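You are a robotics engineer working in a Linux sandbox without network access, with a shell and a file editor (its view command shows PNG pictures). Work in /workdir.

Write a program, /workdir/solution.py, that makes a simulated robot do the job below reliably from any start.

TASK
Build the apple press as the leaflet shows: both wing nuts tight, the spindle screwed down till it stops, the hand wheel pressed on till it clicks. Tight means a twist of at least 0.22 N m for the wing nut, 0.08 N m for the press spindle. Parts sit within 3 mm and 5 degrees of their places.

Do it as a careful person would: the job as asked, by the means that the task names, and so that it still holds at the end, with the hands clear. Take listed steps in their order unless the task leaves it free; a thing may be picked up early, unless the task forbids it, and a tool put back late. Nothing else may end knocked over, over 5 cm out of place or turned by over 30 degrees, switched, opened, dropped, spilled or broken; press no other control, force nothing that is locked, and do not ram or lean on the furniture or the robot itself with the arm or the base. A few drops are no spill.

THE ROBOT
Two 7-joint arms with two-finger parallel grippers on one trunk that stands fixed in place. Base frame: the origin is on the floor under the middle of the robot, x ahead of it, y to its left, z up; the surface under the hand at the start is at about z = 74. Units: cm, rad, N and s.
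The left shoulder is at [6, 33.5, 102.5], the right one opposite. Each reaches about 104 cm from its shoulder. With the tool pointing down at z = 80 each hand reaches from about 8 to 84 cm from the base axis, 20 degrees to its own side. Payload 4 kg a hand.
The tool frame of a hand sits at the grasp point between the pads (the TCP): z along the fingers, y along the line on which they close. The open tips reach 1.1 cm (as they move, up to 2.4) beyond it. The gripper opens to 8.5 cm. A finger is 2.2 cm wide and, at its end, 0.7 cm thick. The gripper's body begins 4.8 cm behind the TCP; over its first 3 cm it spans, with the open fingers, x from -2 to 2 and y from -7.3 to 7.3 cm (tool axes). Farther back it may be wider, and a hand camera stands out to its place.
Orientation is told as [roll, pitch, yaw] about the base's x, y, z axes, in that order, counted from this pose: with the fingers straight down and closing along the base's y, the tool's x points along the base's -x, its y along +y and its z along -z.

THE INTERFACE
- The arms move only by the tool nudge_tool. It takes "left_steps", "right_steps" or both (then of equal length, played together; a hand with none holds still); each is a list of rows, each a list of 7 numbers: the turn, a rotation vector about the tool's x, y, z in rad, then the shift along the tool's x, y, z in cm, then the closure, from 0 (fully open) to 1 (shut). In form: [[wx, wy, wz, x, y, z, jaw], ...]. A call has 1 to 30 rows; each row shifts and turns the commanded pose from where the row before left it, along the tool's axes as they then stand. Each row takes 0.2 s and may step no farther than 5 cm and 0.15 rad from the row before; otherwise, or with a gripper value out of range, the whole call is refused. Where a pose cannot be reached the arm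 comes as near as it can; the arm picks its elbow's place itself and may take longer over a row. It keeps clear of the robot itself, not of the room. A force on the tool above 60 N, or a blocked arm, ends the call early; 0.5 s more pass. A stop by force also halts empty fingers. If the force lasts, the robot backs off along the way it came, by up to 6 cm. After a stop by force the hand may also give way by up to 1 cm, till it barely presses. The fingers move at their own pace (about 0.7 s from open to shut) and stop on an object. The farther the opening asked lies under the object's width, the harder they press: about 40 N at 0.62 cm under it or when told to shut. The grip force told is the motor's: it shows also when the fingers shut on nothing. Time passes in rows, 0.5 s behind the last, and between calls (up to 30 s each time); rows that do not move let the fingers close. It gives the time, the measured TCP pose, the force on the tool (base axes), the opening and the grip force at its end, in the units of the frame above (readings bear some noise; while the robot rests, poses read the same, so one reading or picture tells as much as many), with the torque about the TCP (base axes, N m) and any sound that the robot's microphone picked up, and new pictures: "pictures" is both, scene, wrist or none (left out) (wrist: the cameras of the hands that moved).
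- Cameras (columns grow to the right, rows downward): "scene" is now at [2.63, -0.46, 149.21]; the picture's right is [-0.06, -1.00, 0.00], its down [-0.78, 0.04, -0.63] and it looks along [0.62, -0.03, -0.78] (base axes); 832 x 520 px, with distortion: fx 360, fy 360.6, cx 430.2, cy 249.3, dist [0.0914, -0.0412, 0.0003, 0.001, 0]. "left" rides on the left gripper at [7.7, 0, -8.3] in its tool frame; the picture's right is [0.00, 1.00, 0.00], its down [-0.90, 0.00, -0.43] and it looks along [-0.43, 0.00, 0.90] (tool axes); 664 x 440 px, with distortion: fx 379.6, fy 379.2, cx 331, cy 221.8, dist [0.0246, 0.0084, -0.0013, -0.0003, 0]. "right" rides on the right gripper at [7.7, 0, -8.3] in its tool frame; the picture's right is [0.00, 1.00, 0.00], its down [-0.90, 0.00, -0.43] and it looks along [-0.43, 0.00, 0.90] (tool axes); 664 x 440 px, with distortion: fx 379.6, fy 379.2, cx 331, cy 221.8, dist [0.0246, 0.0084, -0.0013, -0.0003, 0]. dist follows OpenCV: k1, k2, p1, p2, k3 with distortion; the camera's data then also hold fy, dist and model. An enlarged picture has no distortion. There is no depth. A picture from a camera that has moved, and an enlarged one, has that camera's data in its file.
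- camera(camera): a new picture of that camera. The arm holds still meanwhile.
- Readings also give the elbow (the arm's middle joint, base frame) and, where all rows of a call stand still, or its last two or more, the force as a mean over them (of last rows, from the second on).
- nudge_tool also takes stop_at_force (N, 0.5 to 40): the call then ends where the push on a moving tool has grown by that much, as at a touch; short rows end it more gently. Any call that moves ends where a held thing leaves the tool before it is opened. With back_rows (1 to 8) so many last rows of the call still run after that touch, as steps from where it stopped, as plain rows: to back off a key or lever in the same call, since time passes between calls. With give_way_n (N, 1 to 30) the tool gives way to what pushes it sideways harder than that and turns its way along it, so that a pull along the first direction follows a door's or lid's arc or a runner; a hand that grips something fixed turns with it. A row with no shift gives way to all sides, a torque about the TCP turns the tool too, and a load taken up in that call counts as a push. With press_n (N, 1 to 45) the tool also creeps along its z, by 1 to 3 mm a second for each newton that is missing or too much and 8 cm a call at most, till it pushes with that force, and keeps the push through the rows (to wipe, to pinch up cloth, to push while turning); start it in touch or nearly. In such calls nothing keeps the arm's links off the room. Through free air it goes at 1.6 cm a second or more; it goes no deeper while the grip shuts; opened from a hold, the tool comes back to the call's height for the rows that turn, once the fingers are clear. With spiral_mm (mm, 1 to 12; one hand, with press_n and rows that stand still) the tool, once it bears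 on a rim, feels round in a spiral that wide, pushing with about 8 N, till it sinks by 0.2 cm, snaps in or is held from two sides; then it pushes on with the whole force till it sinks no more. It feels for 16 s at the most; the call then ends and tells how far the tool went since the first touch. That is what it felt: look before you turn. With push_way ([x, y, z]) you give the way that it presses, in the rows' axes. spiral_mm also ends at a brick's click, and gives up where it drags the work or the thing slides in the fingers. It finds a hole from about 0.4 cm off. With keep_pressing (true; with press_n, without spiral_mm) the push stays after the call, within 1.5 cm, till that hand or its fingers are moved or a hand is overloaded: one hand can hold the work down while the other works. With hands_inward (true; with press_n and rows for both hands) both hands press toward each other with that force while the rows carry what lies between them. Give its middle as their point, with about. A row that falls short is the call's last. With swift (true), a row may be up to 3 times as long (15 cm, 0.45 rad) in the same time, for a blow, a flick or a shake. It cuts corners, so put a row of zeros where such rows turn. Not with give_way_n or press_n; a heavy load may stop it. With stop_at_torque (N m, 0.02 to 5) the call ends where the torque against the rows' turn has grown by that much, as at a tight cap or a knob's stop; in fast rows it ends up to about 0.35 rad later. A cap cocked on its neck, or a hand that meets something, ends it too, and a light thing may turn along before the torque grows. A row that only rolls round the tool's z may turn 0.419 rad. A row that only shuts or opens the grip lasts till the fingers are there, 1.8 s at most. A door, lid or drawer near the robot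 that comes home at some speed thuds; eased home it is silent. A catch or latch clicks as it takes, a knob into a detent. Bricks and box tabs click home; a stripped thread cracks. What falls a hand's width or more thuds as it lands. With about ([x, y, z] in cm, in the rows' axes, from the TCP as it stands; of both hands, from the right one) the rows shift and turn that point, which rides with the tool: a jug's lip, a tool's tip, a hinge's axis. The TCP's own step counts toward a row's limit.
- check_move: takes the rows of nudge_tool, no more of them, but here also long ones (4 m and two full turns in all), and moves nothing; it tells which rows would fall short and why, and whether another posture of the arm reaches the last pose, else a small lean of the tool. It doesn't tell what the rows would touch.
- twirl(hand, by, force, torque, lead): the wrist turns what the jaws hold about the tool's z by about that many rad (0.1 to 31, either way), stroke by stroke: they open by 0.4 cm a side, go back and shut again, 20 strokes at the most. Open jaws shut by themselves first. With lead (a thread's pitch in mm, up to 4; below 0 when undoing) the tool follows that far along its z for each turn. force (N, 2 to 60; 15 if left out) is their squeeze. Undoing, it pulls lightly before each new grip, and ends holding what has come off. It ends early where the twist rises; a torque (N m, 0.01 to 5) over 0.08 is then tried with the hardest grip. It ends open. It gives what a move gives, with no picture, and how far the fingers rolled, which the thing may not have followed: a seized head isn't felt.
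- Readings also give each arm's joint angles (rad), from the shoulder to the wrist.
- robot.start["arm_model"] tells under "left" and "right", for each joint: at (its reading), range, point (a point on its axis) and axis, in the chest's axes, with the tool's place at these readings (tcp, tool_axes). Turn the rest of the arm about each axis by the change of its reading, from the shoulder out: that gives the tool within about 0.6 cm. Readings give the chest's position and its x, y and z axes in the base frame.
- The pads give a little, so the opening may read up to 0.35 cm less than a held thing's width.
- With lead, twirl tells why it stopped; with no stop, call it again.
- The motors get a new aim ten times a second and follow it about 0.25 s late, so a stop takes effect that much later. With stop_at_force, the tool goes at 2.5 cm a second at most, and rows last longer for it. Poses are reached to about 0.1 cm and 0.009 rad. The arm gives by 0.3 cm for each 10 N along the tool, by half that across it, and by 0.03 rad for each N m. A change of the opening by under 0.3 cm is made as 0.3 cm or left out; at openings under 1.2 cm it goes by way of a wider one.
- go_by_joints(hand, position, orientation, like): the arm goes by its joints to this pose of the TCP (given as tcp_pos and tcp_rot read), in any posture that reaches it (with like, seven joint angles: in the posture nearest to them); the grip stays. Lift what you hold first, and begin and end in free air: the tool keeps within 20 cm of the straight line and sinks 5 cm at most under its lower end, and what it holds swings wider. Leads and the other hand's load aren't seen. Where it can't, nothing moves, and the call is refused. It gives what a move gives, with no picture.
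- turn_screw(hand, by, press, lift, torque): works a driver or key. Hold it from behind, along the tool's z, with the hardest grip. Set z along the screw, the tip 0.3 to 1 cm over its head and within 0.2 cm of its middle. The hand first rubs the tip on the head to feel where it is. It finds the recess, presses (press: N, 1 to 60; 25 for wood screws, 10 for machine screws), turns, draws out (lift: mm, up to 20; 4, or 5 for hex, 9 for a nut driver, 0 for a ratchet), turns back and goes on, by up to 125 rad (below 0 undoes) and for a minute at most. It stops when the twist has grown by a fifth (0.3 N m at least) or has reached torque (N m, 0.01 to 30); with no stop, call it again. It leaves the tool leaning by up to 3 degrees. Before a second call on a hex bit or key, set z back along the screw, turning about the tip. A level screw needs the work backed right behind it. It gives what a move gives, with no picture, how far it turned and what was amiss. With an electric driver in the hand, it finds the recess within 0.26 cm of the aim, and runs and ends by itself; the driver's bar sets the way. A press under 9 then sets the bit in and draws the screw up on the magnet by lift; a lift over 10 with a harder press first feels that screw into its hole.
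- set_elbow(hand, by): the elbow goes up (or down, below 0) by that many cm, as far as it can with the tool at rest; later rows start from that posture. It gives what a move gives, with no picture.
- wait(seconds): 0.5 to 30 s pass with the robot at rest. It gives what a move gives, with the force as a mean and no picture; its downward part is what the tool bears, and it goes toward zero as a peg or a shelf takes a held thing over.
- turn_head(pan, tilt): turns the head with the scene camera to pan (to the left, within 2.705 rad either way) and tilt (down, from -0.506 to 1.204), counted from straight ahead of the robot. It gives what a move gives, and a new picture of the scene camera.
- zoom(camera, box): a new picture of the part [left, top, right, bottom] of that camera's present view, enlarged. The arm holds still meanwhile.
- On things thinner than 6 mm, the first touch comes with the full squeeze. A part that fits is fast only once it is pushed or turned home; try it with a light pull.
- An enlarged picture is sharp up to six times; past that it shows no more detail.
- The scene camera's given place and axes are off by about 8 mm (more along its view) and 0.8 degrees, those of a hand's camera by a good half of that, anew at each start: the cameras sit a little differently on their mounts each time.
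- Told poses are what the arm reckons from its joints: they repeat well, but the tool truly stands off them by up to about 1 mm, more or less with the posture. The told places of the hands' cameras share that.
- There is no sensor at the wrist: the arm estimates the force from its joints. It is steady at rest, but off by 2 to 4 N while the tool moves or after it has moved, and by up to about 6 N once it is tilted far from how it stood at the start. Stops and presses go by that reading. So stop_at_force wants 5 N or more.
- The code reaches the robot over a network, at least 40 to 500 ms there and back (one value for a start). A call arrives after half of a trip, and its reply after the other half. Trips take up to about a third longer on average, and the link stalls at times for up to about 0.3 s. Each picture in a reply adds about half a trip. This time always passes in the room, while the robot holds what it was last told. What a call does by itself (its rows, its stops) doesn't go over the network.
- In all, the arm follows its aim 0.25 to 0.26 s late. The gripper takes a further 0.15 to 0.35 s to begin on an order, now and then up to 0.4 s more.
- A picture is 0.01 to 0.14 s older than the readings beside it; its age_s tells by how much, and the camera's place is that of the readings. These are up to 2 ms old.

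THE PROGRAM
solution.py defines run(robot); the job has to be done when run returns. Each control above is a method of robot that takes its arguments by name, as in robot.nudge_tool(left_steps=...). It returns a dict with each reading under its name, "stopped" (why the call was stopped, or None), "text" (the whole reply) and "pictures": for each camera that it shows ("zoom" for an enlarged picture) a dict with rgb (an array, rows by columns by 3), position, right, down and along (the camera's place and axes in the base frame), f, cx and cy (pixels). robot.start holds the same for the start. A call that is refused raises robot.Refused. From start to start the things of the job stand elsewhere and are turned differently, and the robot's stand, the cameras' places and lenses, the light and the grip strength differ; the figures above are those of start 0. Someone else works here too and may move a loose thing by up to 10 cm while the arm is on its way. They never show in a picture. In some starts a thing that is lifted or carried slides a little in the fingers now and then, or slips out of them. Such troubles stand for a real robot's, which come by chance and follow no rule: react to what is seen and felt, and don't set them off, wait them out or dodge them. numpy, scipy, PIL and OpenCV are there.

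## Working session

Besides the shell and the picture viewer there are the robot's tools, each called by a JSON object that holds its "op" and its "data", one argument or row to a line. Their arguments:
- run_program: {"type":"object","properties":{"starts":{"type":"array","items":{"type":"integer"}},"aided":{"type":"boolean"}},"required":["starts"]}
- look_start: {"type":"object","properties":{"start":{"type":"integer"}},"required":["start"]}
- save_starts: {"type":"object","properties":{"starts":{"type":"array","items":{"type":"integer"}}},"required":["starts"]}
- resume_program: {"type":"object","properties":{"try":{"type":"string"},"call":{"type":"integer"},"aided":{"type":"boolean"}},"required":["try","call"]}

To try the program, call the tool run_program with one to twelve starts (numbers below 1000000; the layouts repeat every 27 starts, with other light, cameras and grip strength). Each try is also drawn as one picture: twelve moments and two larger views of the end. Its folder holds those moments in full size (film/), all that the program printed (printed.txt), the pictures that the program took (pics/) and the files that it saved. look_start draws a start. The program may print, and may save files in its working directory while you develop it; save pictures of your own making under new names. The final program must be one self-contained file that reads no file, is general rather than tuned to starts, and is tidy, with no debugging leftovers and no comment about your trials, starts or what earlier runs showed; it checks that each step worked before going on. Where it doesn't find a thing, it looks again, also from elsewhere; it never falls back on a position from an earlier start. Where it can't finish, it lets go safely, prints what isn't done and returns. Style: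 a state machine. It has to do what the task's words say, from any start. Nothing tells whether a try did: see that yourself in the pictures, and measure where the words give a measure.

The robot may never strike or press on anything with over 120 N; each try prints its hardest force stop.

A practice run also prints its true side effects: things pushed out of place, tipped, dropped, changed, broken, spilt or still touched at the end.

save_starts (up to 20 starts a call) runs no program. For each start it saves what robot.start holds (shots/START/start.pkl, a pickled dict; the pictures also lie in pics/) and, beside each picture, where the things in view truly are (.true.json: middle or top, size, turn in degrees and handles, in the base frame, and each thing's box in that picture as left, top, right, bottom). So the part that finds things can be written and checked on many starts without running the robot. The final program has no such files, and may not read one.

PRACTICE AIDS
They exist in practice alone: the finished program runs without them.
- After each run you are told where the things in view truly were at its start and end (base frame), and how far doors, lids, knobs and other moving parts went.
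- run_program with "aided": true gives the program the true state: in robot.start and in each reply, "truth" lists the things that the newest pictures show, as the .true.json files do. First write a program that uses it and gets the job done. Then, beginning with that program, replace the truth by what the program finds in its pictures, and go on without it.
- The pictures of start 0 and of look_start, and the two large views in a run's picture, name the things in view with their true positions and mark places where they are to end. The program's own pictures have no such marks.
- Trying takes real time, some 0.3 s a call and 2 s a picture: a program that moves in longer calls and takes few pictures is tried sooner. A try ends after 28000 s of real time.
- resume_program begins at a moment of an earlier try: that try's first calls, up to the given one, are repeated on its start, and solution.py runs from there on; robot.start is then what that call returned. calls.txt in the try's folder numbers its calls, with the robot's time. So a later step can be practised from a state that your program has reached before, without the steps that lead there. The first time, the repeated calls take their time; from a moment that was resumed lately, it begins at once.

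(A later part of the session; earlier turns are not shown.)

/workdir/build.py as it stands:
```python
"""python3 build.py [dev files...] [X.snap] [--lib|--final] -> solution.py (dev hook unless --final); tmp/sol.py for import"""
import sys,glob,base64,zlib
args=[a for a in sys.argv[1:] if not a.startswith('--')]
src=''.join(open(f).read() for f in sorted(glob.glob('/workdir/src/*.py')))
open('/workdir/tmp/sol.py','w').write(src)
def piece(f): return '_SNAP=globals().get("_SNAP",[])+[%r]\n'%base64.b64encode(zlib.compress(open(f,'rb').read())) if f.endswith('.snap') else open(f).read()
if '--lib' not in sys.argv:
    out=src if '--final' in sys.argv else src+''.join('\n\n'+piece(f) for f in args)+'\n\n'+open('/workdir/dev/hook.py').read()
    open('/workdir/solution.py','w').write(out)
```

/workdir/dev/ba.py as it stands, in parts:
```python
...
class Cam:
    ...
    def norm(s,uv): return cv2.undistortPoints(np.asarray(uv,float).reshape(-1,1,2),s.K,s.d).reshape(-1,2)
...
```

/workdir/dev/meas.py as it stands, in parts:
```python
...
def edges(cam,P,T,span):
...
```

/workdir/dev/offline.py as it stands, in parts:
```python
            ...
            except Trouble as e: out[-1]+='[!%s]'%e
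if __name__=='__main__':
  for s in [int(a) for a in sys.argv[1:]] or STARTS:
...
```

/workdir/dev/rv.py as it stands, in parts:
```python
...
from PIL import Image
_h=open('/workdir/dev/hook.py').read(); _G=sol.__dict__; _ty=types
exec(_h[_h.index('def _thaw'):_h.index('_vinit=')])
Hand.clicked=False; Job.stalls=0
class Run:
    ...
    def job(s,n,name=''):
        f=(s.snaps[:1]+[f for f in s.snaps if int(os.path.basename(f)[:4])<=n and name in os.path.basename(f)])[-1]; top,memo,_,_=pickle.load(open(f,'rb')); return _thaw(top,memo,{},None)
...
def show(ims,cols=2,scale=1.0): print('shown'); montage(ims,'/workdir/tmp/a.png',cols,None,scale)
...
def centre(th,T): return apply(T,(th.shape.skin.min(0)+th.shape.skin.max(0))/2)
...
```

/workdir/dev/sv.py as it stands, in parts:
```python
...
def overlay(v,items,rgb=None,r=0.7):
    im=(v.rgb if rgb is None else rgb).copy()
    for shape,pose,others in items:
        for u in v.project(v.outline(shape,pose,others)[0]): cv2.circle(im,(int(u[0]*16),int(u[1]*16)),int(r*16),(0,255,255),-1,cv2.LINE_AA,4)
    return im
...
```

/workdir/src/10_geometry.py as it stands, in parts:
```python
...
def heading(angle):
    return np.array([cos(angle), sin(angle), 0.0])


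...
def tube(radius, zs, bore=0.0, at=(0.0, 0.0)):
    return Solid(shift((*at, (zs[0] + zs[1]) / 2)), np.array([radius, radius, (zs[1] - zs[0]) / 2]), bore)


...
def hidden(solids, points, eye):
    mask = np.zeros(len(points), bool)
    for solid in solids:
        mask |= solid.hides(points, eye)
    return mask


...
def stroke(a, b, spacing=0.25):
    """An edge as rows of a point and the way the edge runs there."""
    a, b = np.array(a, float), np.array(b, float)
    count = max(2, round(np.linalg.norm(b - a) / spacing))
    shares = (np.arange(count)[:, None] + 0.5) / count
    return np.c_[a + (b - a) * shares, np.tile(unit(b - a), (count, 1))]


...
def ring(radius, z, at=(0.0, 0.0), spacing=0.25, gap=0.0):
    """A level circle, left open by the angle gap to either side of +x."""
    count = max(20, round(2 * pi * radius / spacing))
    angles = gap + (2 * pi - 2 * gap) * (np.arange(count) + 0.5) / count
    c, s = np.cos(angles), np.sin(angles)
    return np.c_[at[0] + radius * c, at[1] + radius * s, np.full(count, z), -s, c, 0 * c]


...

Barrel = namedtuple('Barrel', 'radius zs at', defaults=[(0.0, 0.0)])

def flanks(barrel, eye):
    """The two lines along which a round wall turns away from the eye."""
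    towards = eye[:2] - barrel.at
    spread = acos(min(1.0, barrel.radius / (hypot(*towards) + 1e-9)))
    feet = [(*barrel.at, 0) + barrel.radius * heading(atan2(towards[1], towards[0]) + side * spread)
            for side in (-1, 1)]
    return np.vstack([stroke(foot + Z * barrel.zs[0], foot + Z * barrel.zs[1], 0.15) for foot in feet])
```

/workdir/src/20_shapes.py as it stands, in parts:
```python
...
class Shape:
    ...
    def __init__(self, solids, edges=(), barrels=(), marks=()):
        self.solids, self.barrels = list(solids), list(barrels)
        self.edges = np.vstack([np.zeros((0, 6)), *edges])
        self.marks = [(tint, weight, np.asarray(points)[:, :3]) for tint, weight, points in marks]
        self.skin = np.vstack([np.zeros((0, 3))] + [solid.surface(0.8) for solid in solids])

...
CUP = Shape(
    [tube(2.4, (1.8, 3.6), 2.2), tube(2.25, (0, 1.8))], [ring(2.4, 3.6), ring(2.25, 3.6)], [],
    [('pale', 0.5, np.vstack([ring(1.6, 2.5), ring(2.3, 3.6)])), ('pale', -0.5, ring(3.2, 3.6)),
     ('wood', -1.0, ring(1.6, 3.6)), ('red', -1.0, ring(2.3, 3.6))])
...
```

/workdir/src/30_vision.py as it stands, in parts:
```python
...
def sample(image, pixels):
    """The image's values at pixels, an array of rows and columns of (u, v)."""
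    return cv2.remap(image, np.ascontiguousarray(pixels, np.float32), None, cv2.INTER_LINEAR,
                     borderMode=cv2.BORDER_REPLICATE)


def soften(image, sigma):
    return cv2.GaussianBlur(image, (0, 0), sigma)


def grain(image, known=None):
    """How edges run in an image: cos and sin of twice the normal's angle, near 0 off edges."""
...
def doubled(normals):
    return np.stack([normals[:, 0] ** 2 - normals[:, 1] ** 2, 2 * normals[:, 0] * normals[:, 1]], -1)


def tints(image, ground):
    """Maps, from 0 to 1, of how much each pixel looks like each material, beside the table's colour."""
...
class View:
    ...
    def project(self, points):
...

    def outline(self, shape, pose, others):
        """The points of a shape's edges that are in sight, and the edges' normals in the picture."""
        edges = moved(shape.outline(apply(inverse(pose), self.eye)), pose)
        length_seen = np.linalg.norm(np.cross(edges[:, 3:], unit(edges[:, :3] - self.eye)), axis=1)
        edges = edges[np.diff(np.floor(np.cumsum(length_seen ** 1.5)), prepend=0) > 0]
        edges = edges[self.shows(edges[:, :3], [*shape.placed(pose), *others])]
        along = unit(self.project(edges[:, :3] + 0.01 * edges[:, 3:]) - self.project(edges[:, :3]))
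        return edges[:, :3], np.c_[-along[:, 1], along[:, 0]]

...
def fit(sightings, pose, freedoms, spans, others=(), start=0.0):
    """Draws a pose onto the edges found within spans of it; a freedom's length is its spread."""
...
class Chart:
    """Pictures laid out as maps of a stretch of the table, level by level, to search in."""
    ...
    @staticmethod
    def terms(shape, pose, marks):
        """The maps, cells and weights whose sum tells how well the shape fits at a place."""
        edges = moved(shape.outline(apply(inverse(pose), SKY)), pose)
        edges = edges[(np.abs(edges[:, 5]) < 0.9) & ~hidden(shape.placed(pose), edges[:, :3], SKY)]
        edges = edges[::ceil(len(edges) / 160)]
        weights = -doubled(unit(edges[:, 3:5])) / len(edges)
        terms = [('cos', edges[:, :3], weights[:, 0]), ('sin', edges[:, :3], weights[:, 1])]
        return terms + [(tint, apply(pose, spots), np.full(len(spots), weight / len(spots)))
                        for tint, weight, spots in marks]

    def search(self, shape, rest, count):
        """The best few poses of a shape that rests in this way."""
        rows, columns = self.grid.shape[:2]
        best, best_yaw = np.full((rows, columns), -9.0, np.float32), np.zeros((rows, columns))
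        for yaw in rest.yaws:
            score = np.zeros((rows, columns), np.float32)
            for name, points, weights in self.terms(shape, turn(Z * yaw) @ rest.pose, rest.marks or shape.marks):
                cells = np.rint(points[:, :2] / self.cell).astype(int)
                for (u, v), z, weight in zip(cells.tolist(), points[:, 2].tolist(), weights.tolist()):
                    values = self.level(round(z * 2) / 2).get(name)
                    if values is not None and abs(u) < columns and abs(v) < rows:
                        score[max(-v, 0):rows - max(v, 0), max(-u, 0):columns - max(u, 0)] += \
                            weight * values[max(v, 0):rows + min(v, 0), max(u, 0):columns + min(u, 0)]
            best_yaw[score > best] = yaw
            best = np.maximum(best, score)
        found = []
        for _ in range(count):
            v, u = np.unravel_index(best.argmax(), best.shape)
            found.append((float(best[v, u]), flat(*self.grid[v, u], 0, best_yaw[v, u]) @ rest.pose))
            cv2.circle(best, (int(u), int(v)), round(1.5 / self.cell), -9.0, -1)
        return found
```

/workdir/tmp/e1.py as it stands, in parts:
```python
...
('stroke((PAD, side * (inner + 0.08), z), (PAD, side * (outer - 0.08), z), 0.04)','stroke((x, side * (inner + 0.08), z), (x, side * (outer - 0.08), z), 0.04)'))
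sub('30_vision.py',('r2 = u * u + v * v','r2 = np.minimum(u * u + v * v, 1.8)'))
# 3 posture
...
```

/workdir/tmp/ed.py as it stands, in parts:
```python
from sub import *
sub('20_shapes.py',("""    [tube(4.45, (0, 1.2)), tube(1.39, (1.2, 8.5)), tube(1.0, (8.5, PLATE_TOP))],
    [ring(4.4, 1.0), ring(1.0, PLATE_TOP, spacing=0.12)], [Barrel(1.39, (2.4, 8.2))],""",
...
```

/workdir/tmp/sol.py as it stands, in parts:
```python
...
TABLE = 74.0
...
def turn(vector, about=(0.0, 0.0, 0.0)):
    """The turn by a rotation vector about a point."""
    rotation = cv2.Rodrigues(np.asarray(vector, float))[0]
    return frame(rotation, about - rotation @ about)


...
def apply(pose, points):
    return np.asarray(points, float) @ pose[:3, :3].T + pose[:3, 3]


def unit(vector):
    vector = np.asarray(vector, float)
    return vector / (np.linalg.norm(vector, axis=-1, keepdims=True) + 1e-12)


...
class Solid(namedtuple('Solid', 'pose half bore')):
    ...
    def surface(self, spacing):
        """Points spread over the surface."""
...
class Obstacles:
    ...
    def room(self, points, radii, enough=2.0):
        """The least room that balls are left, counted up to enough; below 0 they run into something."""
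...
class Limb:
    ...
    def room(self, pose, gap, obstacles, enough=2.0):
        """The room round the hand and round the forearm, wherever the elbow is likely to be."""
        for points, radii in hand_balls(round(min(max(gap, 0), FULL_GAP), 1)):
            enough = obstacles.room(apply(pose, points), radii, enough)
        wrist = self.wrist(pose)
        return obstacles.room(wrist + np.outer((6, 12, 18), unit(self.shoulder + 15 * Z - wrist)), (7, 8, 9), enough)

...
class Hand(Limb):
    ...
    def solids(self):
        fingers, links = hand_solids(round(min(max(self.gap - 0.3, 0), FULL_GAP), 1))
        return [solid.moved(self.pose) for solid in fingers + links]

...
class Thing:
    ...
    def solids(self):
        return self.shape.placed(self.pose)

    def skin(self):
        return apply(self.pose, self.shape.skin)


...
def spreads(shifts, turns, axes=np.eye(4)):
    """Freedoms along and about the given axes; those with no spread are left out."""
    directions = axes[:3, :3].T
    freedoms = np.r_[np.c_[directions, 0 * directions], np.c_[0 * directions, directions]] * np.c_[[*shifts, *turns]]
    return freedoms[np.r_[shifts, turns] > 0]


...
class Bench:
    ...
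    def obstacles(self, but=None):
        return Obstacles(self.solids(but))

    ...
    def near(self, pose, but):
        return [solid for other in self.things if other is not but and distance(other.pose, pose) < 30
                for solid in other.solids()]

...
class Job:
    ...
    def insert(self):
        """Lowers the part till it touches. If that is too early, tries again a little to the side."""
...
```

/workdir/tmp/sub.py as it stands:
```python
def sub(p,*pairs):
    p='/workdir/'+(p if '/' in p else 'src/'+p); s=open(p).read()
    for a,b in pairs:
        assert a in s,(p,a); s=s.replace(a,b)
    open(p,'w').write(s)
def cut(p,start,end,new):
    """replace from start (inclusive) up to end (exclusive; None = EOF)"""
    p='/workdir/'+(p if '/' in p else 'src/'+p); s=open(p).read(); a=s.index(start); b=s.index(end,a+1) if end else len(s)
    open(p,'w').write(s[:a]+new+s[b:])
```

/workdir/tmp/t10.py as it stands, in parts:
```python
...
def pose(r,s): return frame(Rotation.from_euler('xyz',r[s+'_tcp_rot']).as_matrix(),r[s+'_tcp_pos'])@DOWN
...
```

View /workdir/tmp/a.png

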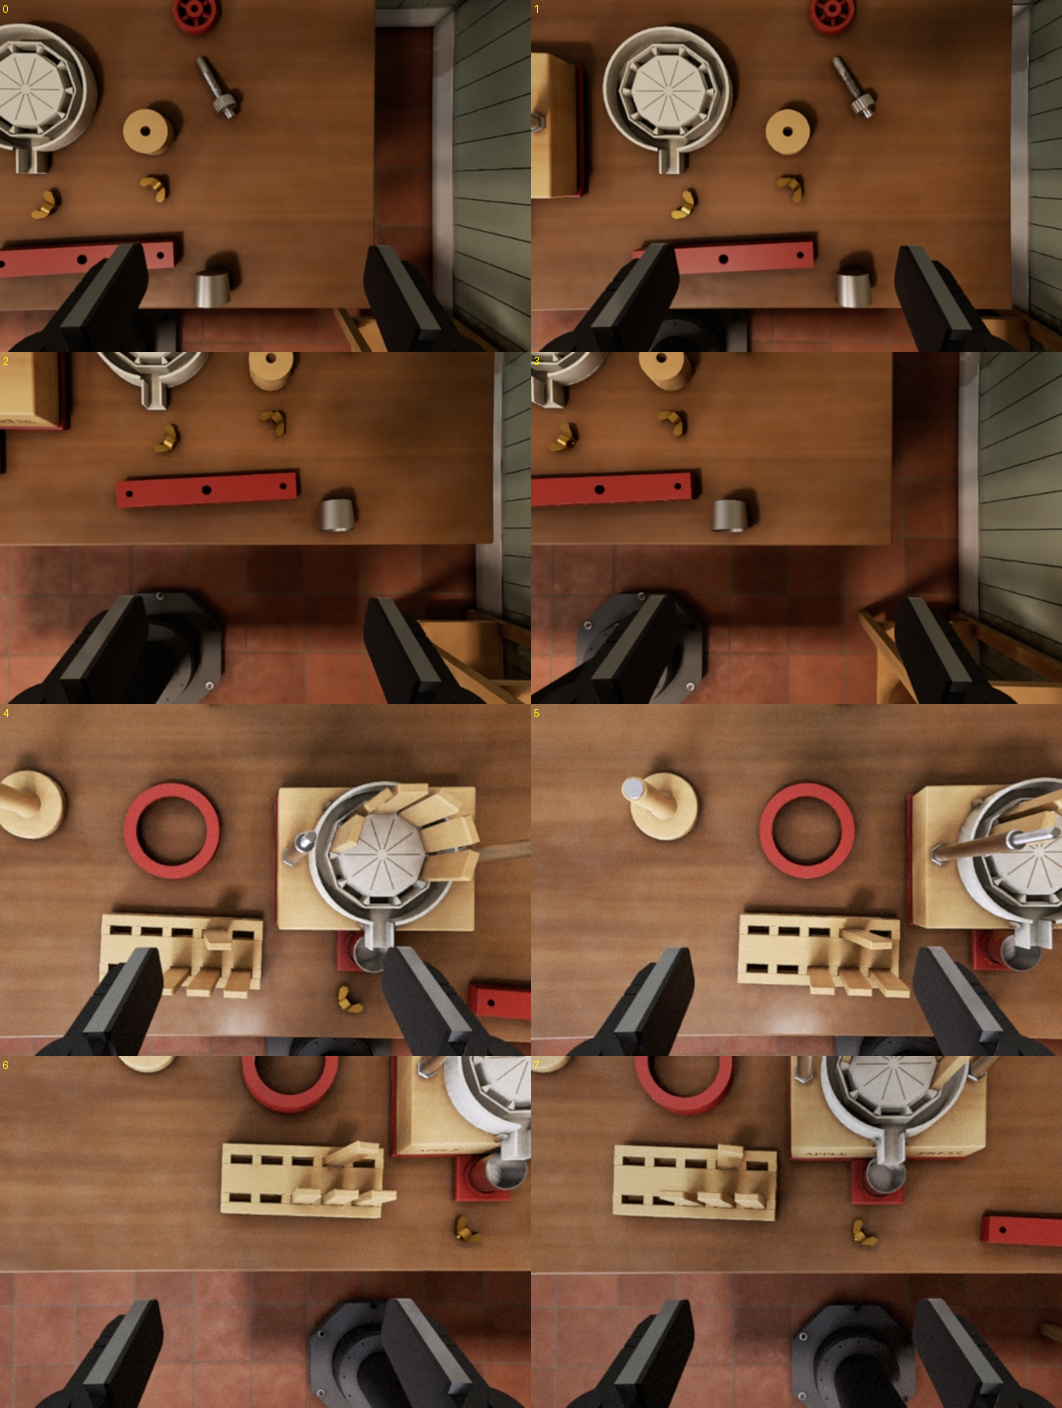

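```bash
cd /workdir/tmp; cat > e3.py <<'E'
from sub import *
sub('20_shapes.py',("""        self.skin = np.vstack""","""        self.tint = marks[0][0] if marks else None
        self.skin = np.vstack"""))
sub('30_vision.py',('''    def outline(self, shape, pose, others):''','''    def cover(self, solids):
        """A map of the pixels that the solids cover."""
        mask = np.zeros(self.image.shape[:2], np.float32)
        for solid in solids:
            cv2.fillConvexPoly(mask, cv2.convexHull(np.rint(self.project(solid.surface(1.0))).astype(np.int32)), 1.0)
        return mask

    def outline(self, shape, pose, others):'''),
("rest.marks or shape.marks)","shape.marks)"),
("self.terms(shape, turn(Z * yaw) @ rest.pose, shape.marks)","self.terms(shape, turn(Z * yaw) @ rest.pose)"),
("def terms(shape, pose, marks):","def terms(shape, pose):"),("for tint, weight, spots in marks]","for tint, weight, spots in shape.marks]"))
open('/workdir/src/30_vision.py','a').write('''

class Clues:
    """The colour and the edges in a chart's pictures that the known things do not account for."""

    def __init__(self, chart, shape, things):
        self.chart, self.shape, self.random = chart, shape, np.random.default_rng(0)
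        self.spots, self.edges = (self.random.permutation(rows)[:64] for rows in (shape.skin, shape.edges))
        self.maps, solids = [], [solid for thing in things for solid in thing.solids()]
        for view in chart.views:
            tint, strange = tints(view.image, view.ground)[shape.tint], view.grain.copy()
            alike = view.cover(solid for thing in things if thing.shape.tint == shape.tint for solid in thing.solids())
            for thing in things:
                for pixel in view.project(view.outline(thing.shape, thing.pose, solids)[0]):
                    cv2.circle(strange, np.rint(pixel).astype(int).tolist(), 2, (0, 0), -1)
            colour = tint * (1 - cv2.dilate(alike, None)) - (1 - tint) * (1 - 0.7 * view.cover(solids))
            self.maps.append(np.dstack([colour, strange]) * (1 - view.cover(view.blinds))[..., None])

    def fields(self, blur):
        for view, values in zip(self.chart.views, self.maps):
            sigma = max(0.6, blur * view.focal[0] / (view.eye[2] - TABLE))
            values = soften(values, sigma) * np.float32([1, *[sqrt(1 + sigma * sigma / 2)] * 2])
            yield view, np.pad(values[1:-1, 1:-1], ((1, 1), (1, 1), (0, 0)))

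    def scores(self, poses, fields):
        """How much of the colour and of the edges each of the poses would account for."""
        rotations, positions = poses[:, :3, :3].transpose(0, 2, 1), poses[:, None, :3, 3]
        spots, points = self.spots @ rotations + positions, self.edges[:, :3] @ rotations + positions
        onward, total, sight = points + 0.1 * self.edges[:, 3:] @ rotations, 0.0, 1.0
        for view, field in fields:
            pixels = view.project(points)
            along = unit(view.project(onward) - pixels)
            total += sample(field, view.project(spots))[..., 0].mean(1)
            total -= 1.5 * (sample(field, pixels)[..., 1:] * doubled(along)).sum(2).mean(1)
            sight += ((pixels > 0) & (pixels < view.size)).all(2).mean(1)
        return total / sight

    def above_table(self, rotations, positions):
        poses = np.tile(np.eye(4), (len(positions), 1, 1))
        poses[:, :3, :3], poses[:, :3, 3] = rotations, positions
        poses[:, 2, 3] = np.maximum(positions[:, 2], TABLE - (rotations[:, 2] @ self.shape.skin.T).min(1))
        return poses

    def seeds(self, count):
        """Poses, turned at random, that put the shape through places which show its colour."""
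        grid = self.chart.grid[::2, ::2].reshape(-1, 2)
        places = np.array([np.c_[grid, np.full(len(grid), TABLE + height)] for height in np.arange(0.7, 18, 1.3)])
        heat = sum(np.maximum(sample(field, view.project(places).reshape(-1, len(self.chart.grid[0, ::2]), 2))[..., 0], -0.3)
                   for view, field in self.fields(0.15))
        hot = places.reshape(-1, 3)[np.argsort(-heat.ravel())[:1500]]
        rotations = Rotation.random(count, random_state=self.random).as_matrix()
        offsets = (rotations @ self.random.choice(self.shape.skin, count)[..., None])[..., 0]
        return self.above_table(rotations, self.random.choice(hot, count) - offsets)

    def search(self):
        """The best few poses, bred from the seeds in smaller and smaller steps."""
        middle, size = self.shape.skin.mean(0), np.ptp(self.shape.skin, axis=0).max()
        poses = self.seeds(6000)
        poses = poses[np.argsort(-self.scores(poses, self.fields(0.4)))]
        for count, step in ((100, 1.2), (70, 0.7), (40, 0.4), (25, 0.25), (12, 0.15)):
            poses, fields = poses[:count], list(self.fields(0.3 * step))
            for _ in range(5):
                brood, steps = np.repeat(poses, 24, 0), step * self.random.normal(size=(24 * count, 6))
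                steps *= self.random.random((len(steps), 6)) < 0.6
                steps[::24] = 0
                rotations = Rotation.from_rotvec(steps[:, 3:] * 3 / size).as_matrix() @ brood[:, :3, :3]
                brood = self.above_table(rotations, brood[:, :3, 3] + steps[:, :3] + (brood[:, :3, :3] - rotations) @ middle)
                scores = self.scores(brood, fields).reshape(count, 24)
                poses = brood.reshape(count, 24, 4, 4)[np.arange(count), scores.argmax(1)]
            poses = poses[np.argsort(-scores.max(1))]
        return poses
''')
sub('30_vision.py',("return np.stack([normals[:, 0] ** 2 - normals[:, 1] ** 2, 2 * normals[:, 0] * normals[:, 1]], -1)",
"u, v = normals[..., 0], normals[..., 1]\n    return np.stack([u * u - v * v, 2 * u * v], -1)"))
E
cp -r ../src /workdir/tmp/src_before_clues; python3 e3.py; cd ..; python3 build.py --lib
cat > tmp/t18.py <<'E'
import sys; sys.path.insert(0,'/workdir/dev')
from rv import *
def case(name,n0):
    R=Run(name); f=[f for f in R.snaps if 'search' in f and int(os.path.basename(f)[:4])>=n0][0]; n=int(os.path.basename(f)[:4]); j=R.job(n,'search')
    n1=min(m for m in [int(os.path.basename(f)[:4]) for f in R.snaps] if m>n)
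    V=[R.view(k) for k in sorted(R.pics) if n<k<=n1]; th=j.thing; x,y=th.skin().mean(0)[:2]
    return R,j,th,Chart(V,(x-20,y-20),(x+20,y+20),0.2),n1
if __name__=='__main__':
  ims=[]
  for a in sys.argv[1:]:
    name,n0=a.split(':'); R,j,th,ch,n1=case(name,int(n0)); b=j.bench; t=time.time()
    C=Clues(ch,th.shape,[o for o in b.things if o is not th and not o.lost]); t1=time.time(); P=C.search(); t2=time.time(); F=list(C.fields(0.05)); out=[]
    for p in P:
        m=fit([(v,th.shape) for v in ch.views],p,spreads((.3,.3,.3),(.08,.08,.08)),(0.3,0.2,0.12,0.1),b.near(p,th)); s=C.scores(np.array([p,m.pose]),F); out.append((m.support+s[1],m,s))
    out.sort(key=lambda e:-e[0]); print(a,th.name,'t %.1f %.1f %.1f'%(t1-t,t2-t1,time.time()-t2))
    for mer,m,s in out[:6]: print('  %.2f sup %.2f n %d'%(mer,m.support,m.count),s,centre(th,m.pose),m.pose[:3,2],'room %.2f'%b.obstacles(th).room(apply(m.pose,th.shape.skin),0.))
    m=out[0][1]; c=centre(th,m.pose)
    for v,(_,f) in zip(ch.views,F):
        u=v.project(c).astype(int); im=overlay(v,[(th.shape,m.pose,b.near(m.pose,th))],r=0.4); g=np.repeat(np.clip(128+127*f[...,:1],0,255).astype(np.uint8),3,2)
        for q in (im,g): ims.append(cv2.resize(cv2.getRectSubPix(q,(130,130),(float(u[0]),float(u[1]))),None,fx=1.5,fy=1.5))
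  show(ims,8,1)
E
python3 tmp/t18.py 021_start2:40 021_start13:220 021_start0:240 020_start5:345 020_start25:60
```

```text
021_start2:40 cup t 0.4 1.6 0.3
  1.55 sup 0.51 n 168 [0.995 1.039] [ 46.73  -48.339  76.119] [-0.004  0.988 -0.152] room -0.52
  1.52 sup 0.49 n 169 [0.999 1.033] [ 46.71  -48.337  76.138] [-0.005  0.988 -0.152] room -0.51
  1.51 sup 0.51 n 169 [0.954 0.997] [ 46.758 -48.373  75.961] [-0.006  0.989 -0.15 ] room -0.66
  1.50 sup 0.62 n 187 [0.99  0.879] [ 46.682 -48.522  76.358] [ 0.015  0.999 -0.042] room -0.12
  1.43 sup 0.62 n 190 [0.94  0.811] [ 46.638 -48.524  76.331] [ 0.013  0.999 -0.042] room -0.12
  1.38 sup 0.44 n 243 [0.96  0.941] [ 47.424 -48.233  77.072] [0.032 0.979 0.201] room 0.55
021_start13:220 stave t 0.5 1.7 0.7
  0.84 sup 0.57 n 261 [0.418 0.268] [70.606 11.812 84.897] [-0.632 -0.034 -0.774] room -0.42
  0.72 sup 0.38 n 243 [0.439 0.336] [67.292 12.441 86.022] [ 0.179  0.124 -0.976] room -0.17
  0.67 sup 0.41 n 257 [0.337 0.264] [75.531 11.78  78.322] [ 0.16  -0.117 -0.98 ] room -0.30
  0.61 sup 0.31 n 420 [0.316 0.298] [58.742  9.37  84.349] [ 0.723  0.242 -0.647] room -0.43
  0.59 sup 0.35 n 207 [0.379 0.244] [72.827  8.734 85.242] [ 0.556  0.465 -0.689] room -0.41
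  0.57 sup 0.26 n 588 [0.399 0.307] [62.334  9.976 82.395] [ 0.796  0.552 -0.248] room -0.80
021_start0:240 stave t 0.5 1.7 0.6
  1.74 sup 0.68 n 897 [1.109 1.062] [60.139 16.102 74.69 ] [-0.13  -0.991  0.04 ] room 0.03
  1.20 sup 0.38 n 374 [0.86  0.826] [83.742 -9.601 82.764] [-0.15   0.775  0.613] room 2.00
  1.20 sup 0.37 n 282 [0.86  0.824] [ 87.76  -11.841  83.425] [ 0.9   -0.142  0.413] room 0.35
  1.18 sup 0.43 n 369 [0.796 0.755] [83.039 -9.556 83.972] [ 0.118 -0.793 -0.597] room 2.00
  1.14 sup 0.33 n 366 [0.882 0.808] [85.334 -9.755 79.204] [ 0.333  0.646 -0.687] room 0.33
  1.12 sup 0.30 n 381 [0.837 0.821] [ 82.998 -10.008  84.891] [ 0.354  0.596 -0.721] room 2.00Traceback (most recent call last):
  File "/workdir/tmp/t18.py", line 12, in <module>
    C=Clues(ch,th.shape,[o for o in b.things if o is not th and not o.lost]); t1=time.time(); P=C.search(); t2=time.time(); F=list(C.fields(0.05)); out=[]
                                                                    ^^^^^^
AttributeError: 'Thing' object has no attribute 'lost'
```

```bash
cd /workdir/tmp; cat > e4.py <<'E'
from sub import *
sub('10_geometry.py',("Barrel = namedtuple('Barrel', 'radius zs at', defaults=[(0.0, 0.0)])","Barrel = namedtuple('Barrel', 'radius zs at flare', defaults=[(0.0, 0.0), 0.0])"))
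cut('10_geometry.py',"    feet = [(*barrel.at, 0)",None,'''    ways = [heading(atan2(towards[1], towards[0]) + side * spread) for side in (-1, 1)]
    return np.vstack([stroke((*barrel.at, barrel.zs[0]) + barrel.radius * way,
                             (*barrel.at, barrel.zs[1]) + (barrel.radius + barrel.flare) * way, 0.15) for way in ways])
''')
sub('20_shapes.py',("""    [tube(2.4, (1.8, 3.6), 2.2), tube(2.25, (0, 1.8))], [ring(2.4, 3.6), ring(2.25, 3.6)], [],
""","""    [tube(2.38, (2.7, 3.6), 2.2), tube(2.26, (1.4, 2.7), 2.1), tube(2.12, (0, 1.4))],
    [ring(2.4, 3.6), ring(2.25, 3.6), ring(2.09, 0)], [Barrel(2.1, (0.1, 3.5), flare=0.29)],
"""))
cut('30_vision.py','class Clues:',None,'''class Clues:
    """The colour and the edges in a chart's pictures that the known things do not account for."""
    LOOKS = unit(np.random.default_rng(1).normal(size=(300, 3)))

    def __init__(self, chart, shape, things):
        self.chart, self.shape, self.random = chart, shape, np.random.default_rng(0)
        self.spots, self.middle = self.random.choice(shape.skin, 48), shape.skin.mean(0)
        self.outlines = np.array([self.outline(40 * look) for look in self.LOOKS])
        solids = [solid for thing in things for solid in thing.solids()]
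        alike = [solid for thing in things if thing.shape.tint == shape.tint or not thing.kind.grips
                 for solid in thing.solids()]
        self.maps = []
        for view in chart.views:
            tint, strange = tints(view.image, view.ground)[shape.tint], view.grain.copy()
            for thing in things:
                for pixel in view.project(view.outline(thing.shape, thing.pose, solids)[0]):
                    cv2.circle(strange, np.rint(pixel).astype(int).tolist(), 3, (0, 0), -1)
            colour = tint * (1 - cv2.dilate(view.cover(alike), None, iterations=4))
            colour -= (1 - tint) * (1 - 0.7 * view.cover(solids))
            self.maps.append(np.dstack([colour, strange]) * (1 - view.cover(view.blinds))[..., None])

    def outline(self, eye):
        edges = self.shape.outline(eye)
        weights = np.linalg.norm(np.cross(edges[:, 3:], unit(eye)), axis=1) ** 2
        weights *= 1.001 - hidden(self.shape.solids, edges[:, :3], eye)
        return edges[np.searchsorted(np.cumsum(weights), (np.arange(48) + 0.5) * weights.sum() / 48)]

    def fields(self, blur):
        fields = []
        for view, values in zip(self.chart.views, self.maps):
            sigma = max(0.6, blur * view.focal[0] / (view.eye[2] - TABLE))
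            values = soften(values, sigma) * np.float32([1, *[sqrt(1 + sigma * sigma / 2)] * 2])
            fields.append((view, np.pad(values[1:-1, 1:-1], ((1, 1), (1, 1), (0, 0)))))
        return fields

    def scores(self, poses, fields):
        """How much of the colour and of the edges each of the poses would account for."""
        rotations, positions = poses[:, :3, :3].transpose(0, 2, 1), poses[:, None, :3, 3]
        spots, total, sight = self.spots @ rotations + positions, 0.0, 1.0
        for view, field in fields:
            edges = self.outlines[(((view.eye - positions) @ poses[:, :3, :3])[:, 0] @ self.LOOKS.T).argmax(1)]
            points = edges[..., :3] @ rotations + positions
            pixels = view.project(points)
            along = unit(view.project(points + 0.1 * edges[..., 3:] @ rotations) - pixels)
            total += sample(field, view.project(spots))[..., 0].mean(1)
            total -= 2 * (sample(field, pixels)[..., 1:] * doubled(along)).sum(2).mean(1)
            sight += ((pixels > 0) & (pixels < view.size)).all(2).mean(1)
        return total / sight

    def above_table(self, rotations, middles):
        poses = np.tile(np.eye(4), (len(middles), 1, 1))
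        poses[:, :3, :3], poses[:, :3, 3] = rotations, middles - rotations @ self.middle
        poses[:, 2, 3] = np.maximum(poses[:, 2, 3], TABLE - (rotations[:, 2] @ self.shape.skin.T).min(1))
        return poses

    def seeds(self, near, count):
        """Poses turned at random, round a point and at the places which show the shape's colour."""
        grid = self.chart.grid[::2, ::2]
        places = np.vstack([np.dstack([grid, np.full(grid.shape[:2], TABLE + z)]) for z in np.arange(0.7, 14, 1.3)])
        heat = sum(np.maximum(sample(field, view.project(places))[..., 0], -0.3) for view, field in self.fields(0.15))
        hot = places.reshape(-1, 3)[np.argsort(-heat.ravel())[:1500]]
        points = np.r_[self.random.choice(hot, count), near + self.random.normal(size=(count, 3)) * 3.5]
        rotations = Rotation.random(2 * count, random_state=self.random).as_matrix()
        offsets = self.middle - self.random.choice(self.shape.skin, 2 * count)
        return self.above_table(rotations, points + (rotations @ offsets[..., None])[..., 0])

    def search(self, near):
        """The best few poses, bred from the seeds in smaller and smaller steps."""
        size, poses = np.ptp(self.shape.skin, axis=0).max(), self.seeds(near, 10000)
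        scores = self.scores(poses, self.fields(0.3))
        for count, step in ((300, 1.0), (150, 0.6), (70, 0.35), (30, 0.2), (12, 0.12)):
            poses, fields = poses[np.argsort(-scores)], self.fields(0.3 * step)
            cells = np.c_[(poses[:, :3, :3] @ self.middle + poses[:, :3, 3]) / 2, 2 * poses[:, :3, 2]].round()
            poses = poses[np.sort(np.unique(cells, axis=0, return_index=True)[1])[:count]]
            for _ in range(5):
                brood = np.repeat(poses, 20, 0)
                steps = step * self.random.normal(size=(len(brood), 6)) * (self.random.random((len(brood), 6)) < 0.6)
                steps[::20] = 0
                brood = self.above_table(Rotation.from_rotvec(steps[:, 3:] * 3 / size).as_matrix() @ brood[:, :3, :3],
                                         brood[:, :3, :3] @ self.middle + brood[:, :3, 3] + steps[:, :3])
                rivals = self.scores(brood, fields).reshape(-1, 20)
                poses, scores = brood[20 * np.arange(len(poses)) + rivals.argmax(1)], rivals.max(1)
        return poses
''')
E
python3 e4.py; cd ..; python3 build.py --lib; sed -i 's/^Hand.clicked=False; Job.stalls=0/Hand.clicked=False; Job.stalls=0; Thing.lost=False/' dev/rv.py; sed -i 's/P=C.search()/P=C.search(np.r_[th.skin().mean(0)[:2],TABLE+4])/' tmp/t18.py
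python3 tmp/t18.py 021_start2:40 021_start13:220 021_start0:240 020_start5:345 020_start25:60
```

```text
021_start2:40 cup t 0.5 3.0 0.4
  2.09 sup 0.63 n 444 [1.48 1.46] [ 46.906 -47.831  76.299] [-0.995 -0.042  0.091] room -0.00
  1.88 sup 0.34 n 444 [1.545 1.54 ] [ 46.757 -47.956  76.534] [-0.005  0.995 -0.101] room 0.01
  1.87 sup 0.43 n 438 [1.444 1.437] [ 46.528 -48.063  76.488] [ 0.955 -0.011 -0.296] room -0.30
  1.86 sup 0.49 n 438 [1.437 1.362] [ 46.55  -47.708  76.448] [ 0.955  0.06  -0.289] room -0.34
  1.85 sup 0.42 n 394 [1.489 1.434] [ 46.807 -47.491  76.625] [-0.049 -0.961 -0.274] room -0.11
  1.78 sup 0.47 n 439 [1.44  1.313] [ 46.536 -48.498  76.594] [ 0.956 -0.023 -0.294] room -0.19
021_start13:220 stave t 0.5 3.4 0.8
  1.31 sup 0.58 n 570 [0.724 0.73 ] [57.705 29.097 79.308] [-0.021 -0.248  0.969] room -1.06
  1.13 sup 0.39 n 563 [0.778 0.738] [57.043 36.629 79.915] [-0.237 -0.373  0.897] room -0.82
  1.11 sup 0.40 n 564 [0.727 0.717] [57.04  36.637 79.938] [ 0.237  0.373 -0.897] room -0.80
  1.08 sup 0.38 n 550 [0.729 0.696] [57.051 36.627 79.887] [-0.238 -0.374  0.896] room -0.85
  1.08 sup 0.33 n 536 [0.826 0.742] [57.066 38.064 79.867] [ 0.231 -0.015 -0.973] room -0.79
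  0.98 sup 0.33 n 441 [0.629 0.645] [57.839 36.036 75.272] [-0.04  -0.997 -0.063] room -0.31
021_start0:240 stave t 0.6 3.7 1.1
  2.16 sup 0.69 n 874 [1.468 1.471] [60.147 16.09  74.474] [-0.124 -0.992 -0.024] room -0.13
  1.98 sup 0.69 n 872 [1.361 1.292] [60.155 16.094 74.488] [0.125 0.992 0.019] room -0.07
  1.68 sup 0.49 n 817 [1.001 1.194] [60.154 15.966 75.062] [-0.148 -0.982 -0.116] room -0.34
  1.50 sup 0.44 n 787 [0.941 1.057] [60.07  16.041 75.265] [0.124 0.992 0.021] room -0.01
  1.13 sup 0.25 n 674 [0.863 0.878] [60.531 15.618 77.57 ] [ 0.2    0.757 -0.622] room -0.17
  1.10 sup 0.31 n 784 [0.795 0.782] [59.945 16.11  78.738] [ 0.286  0.177 -0.942] room 0.17
020_start5:345 plate t 0.4 2.5 0.3
  2.29 sup 0.85 n 604 [1.443 1.432] [72.007 54.804 78.325] [ 0.001 -0.001  1.   ] room -0.03
  1.42 sup 0.48 n 602 [0.805 0.942] [71.781 55.089 78.446] [ 0.052 -0.067  0.996] room -0.27
  1.11 sup 0.28 n 591 [0.781 0.824] [70.211 54.98  79.288] [-0.424  0.042  0.905] room -0.54
  1.01 sup 0.42 n 89 [0.755 0.592] [69.997 54.28  78.333] [-0.142 -0.089 -0.986] room -0.12
  0.92 sup 0.28 n 592 [0.642 0.635] [71.639 56.147 79.203] [ 0.097 -0.304  0.948] room -0.34
  0.88 sup 0.20 n 114 [0.74  0.679] [71.031 55.025 78.432] [ 0.116 -0.164 -0.98 ] room -0.04
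020_start25:60 pan t 0.4 2.8 1.0
  2.73 sup 0.78 n 1676 [1.911 1.946] [ 72.469 -26.832  75.276] [0.003 0.01  1.   ] room -0.12
  2.70 sup 0.75 n 142 [1.971 1.941] [ 72.676 -25.697  76.562] [ 0.001 -0.227 -0.974] room -0.49
  2.04 sup 0.55 n 147 [1.591 1.496] [ 72.15  -24.898  77.9  ] [ 0.166 -0.315 -0.934] room 0.08
  1.99 sup 0.57 n 137 [1.403 1.422] [ 73.528 -27.92   77.009] [-0.039  0.27  -0.962] room -0.23
  1.86 sup 0.42 n 129 [1.468 1.438] [ 72.492 -24.365  77.621] [ 0.213 -0.083 -0.973] room 0.82
  1.85 sup 0.37 n 1646 [1.53  1.478] [ 72.153 -26.352  77.412] [-0.133  0.215  0.968] room 0.36
shown
```

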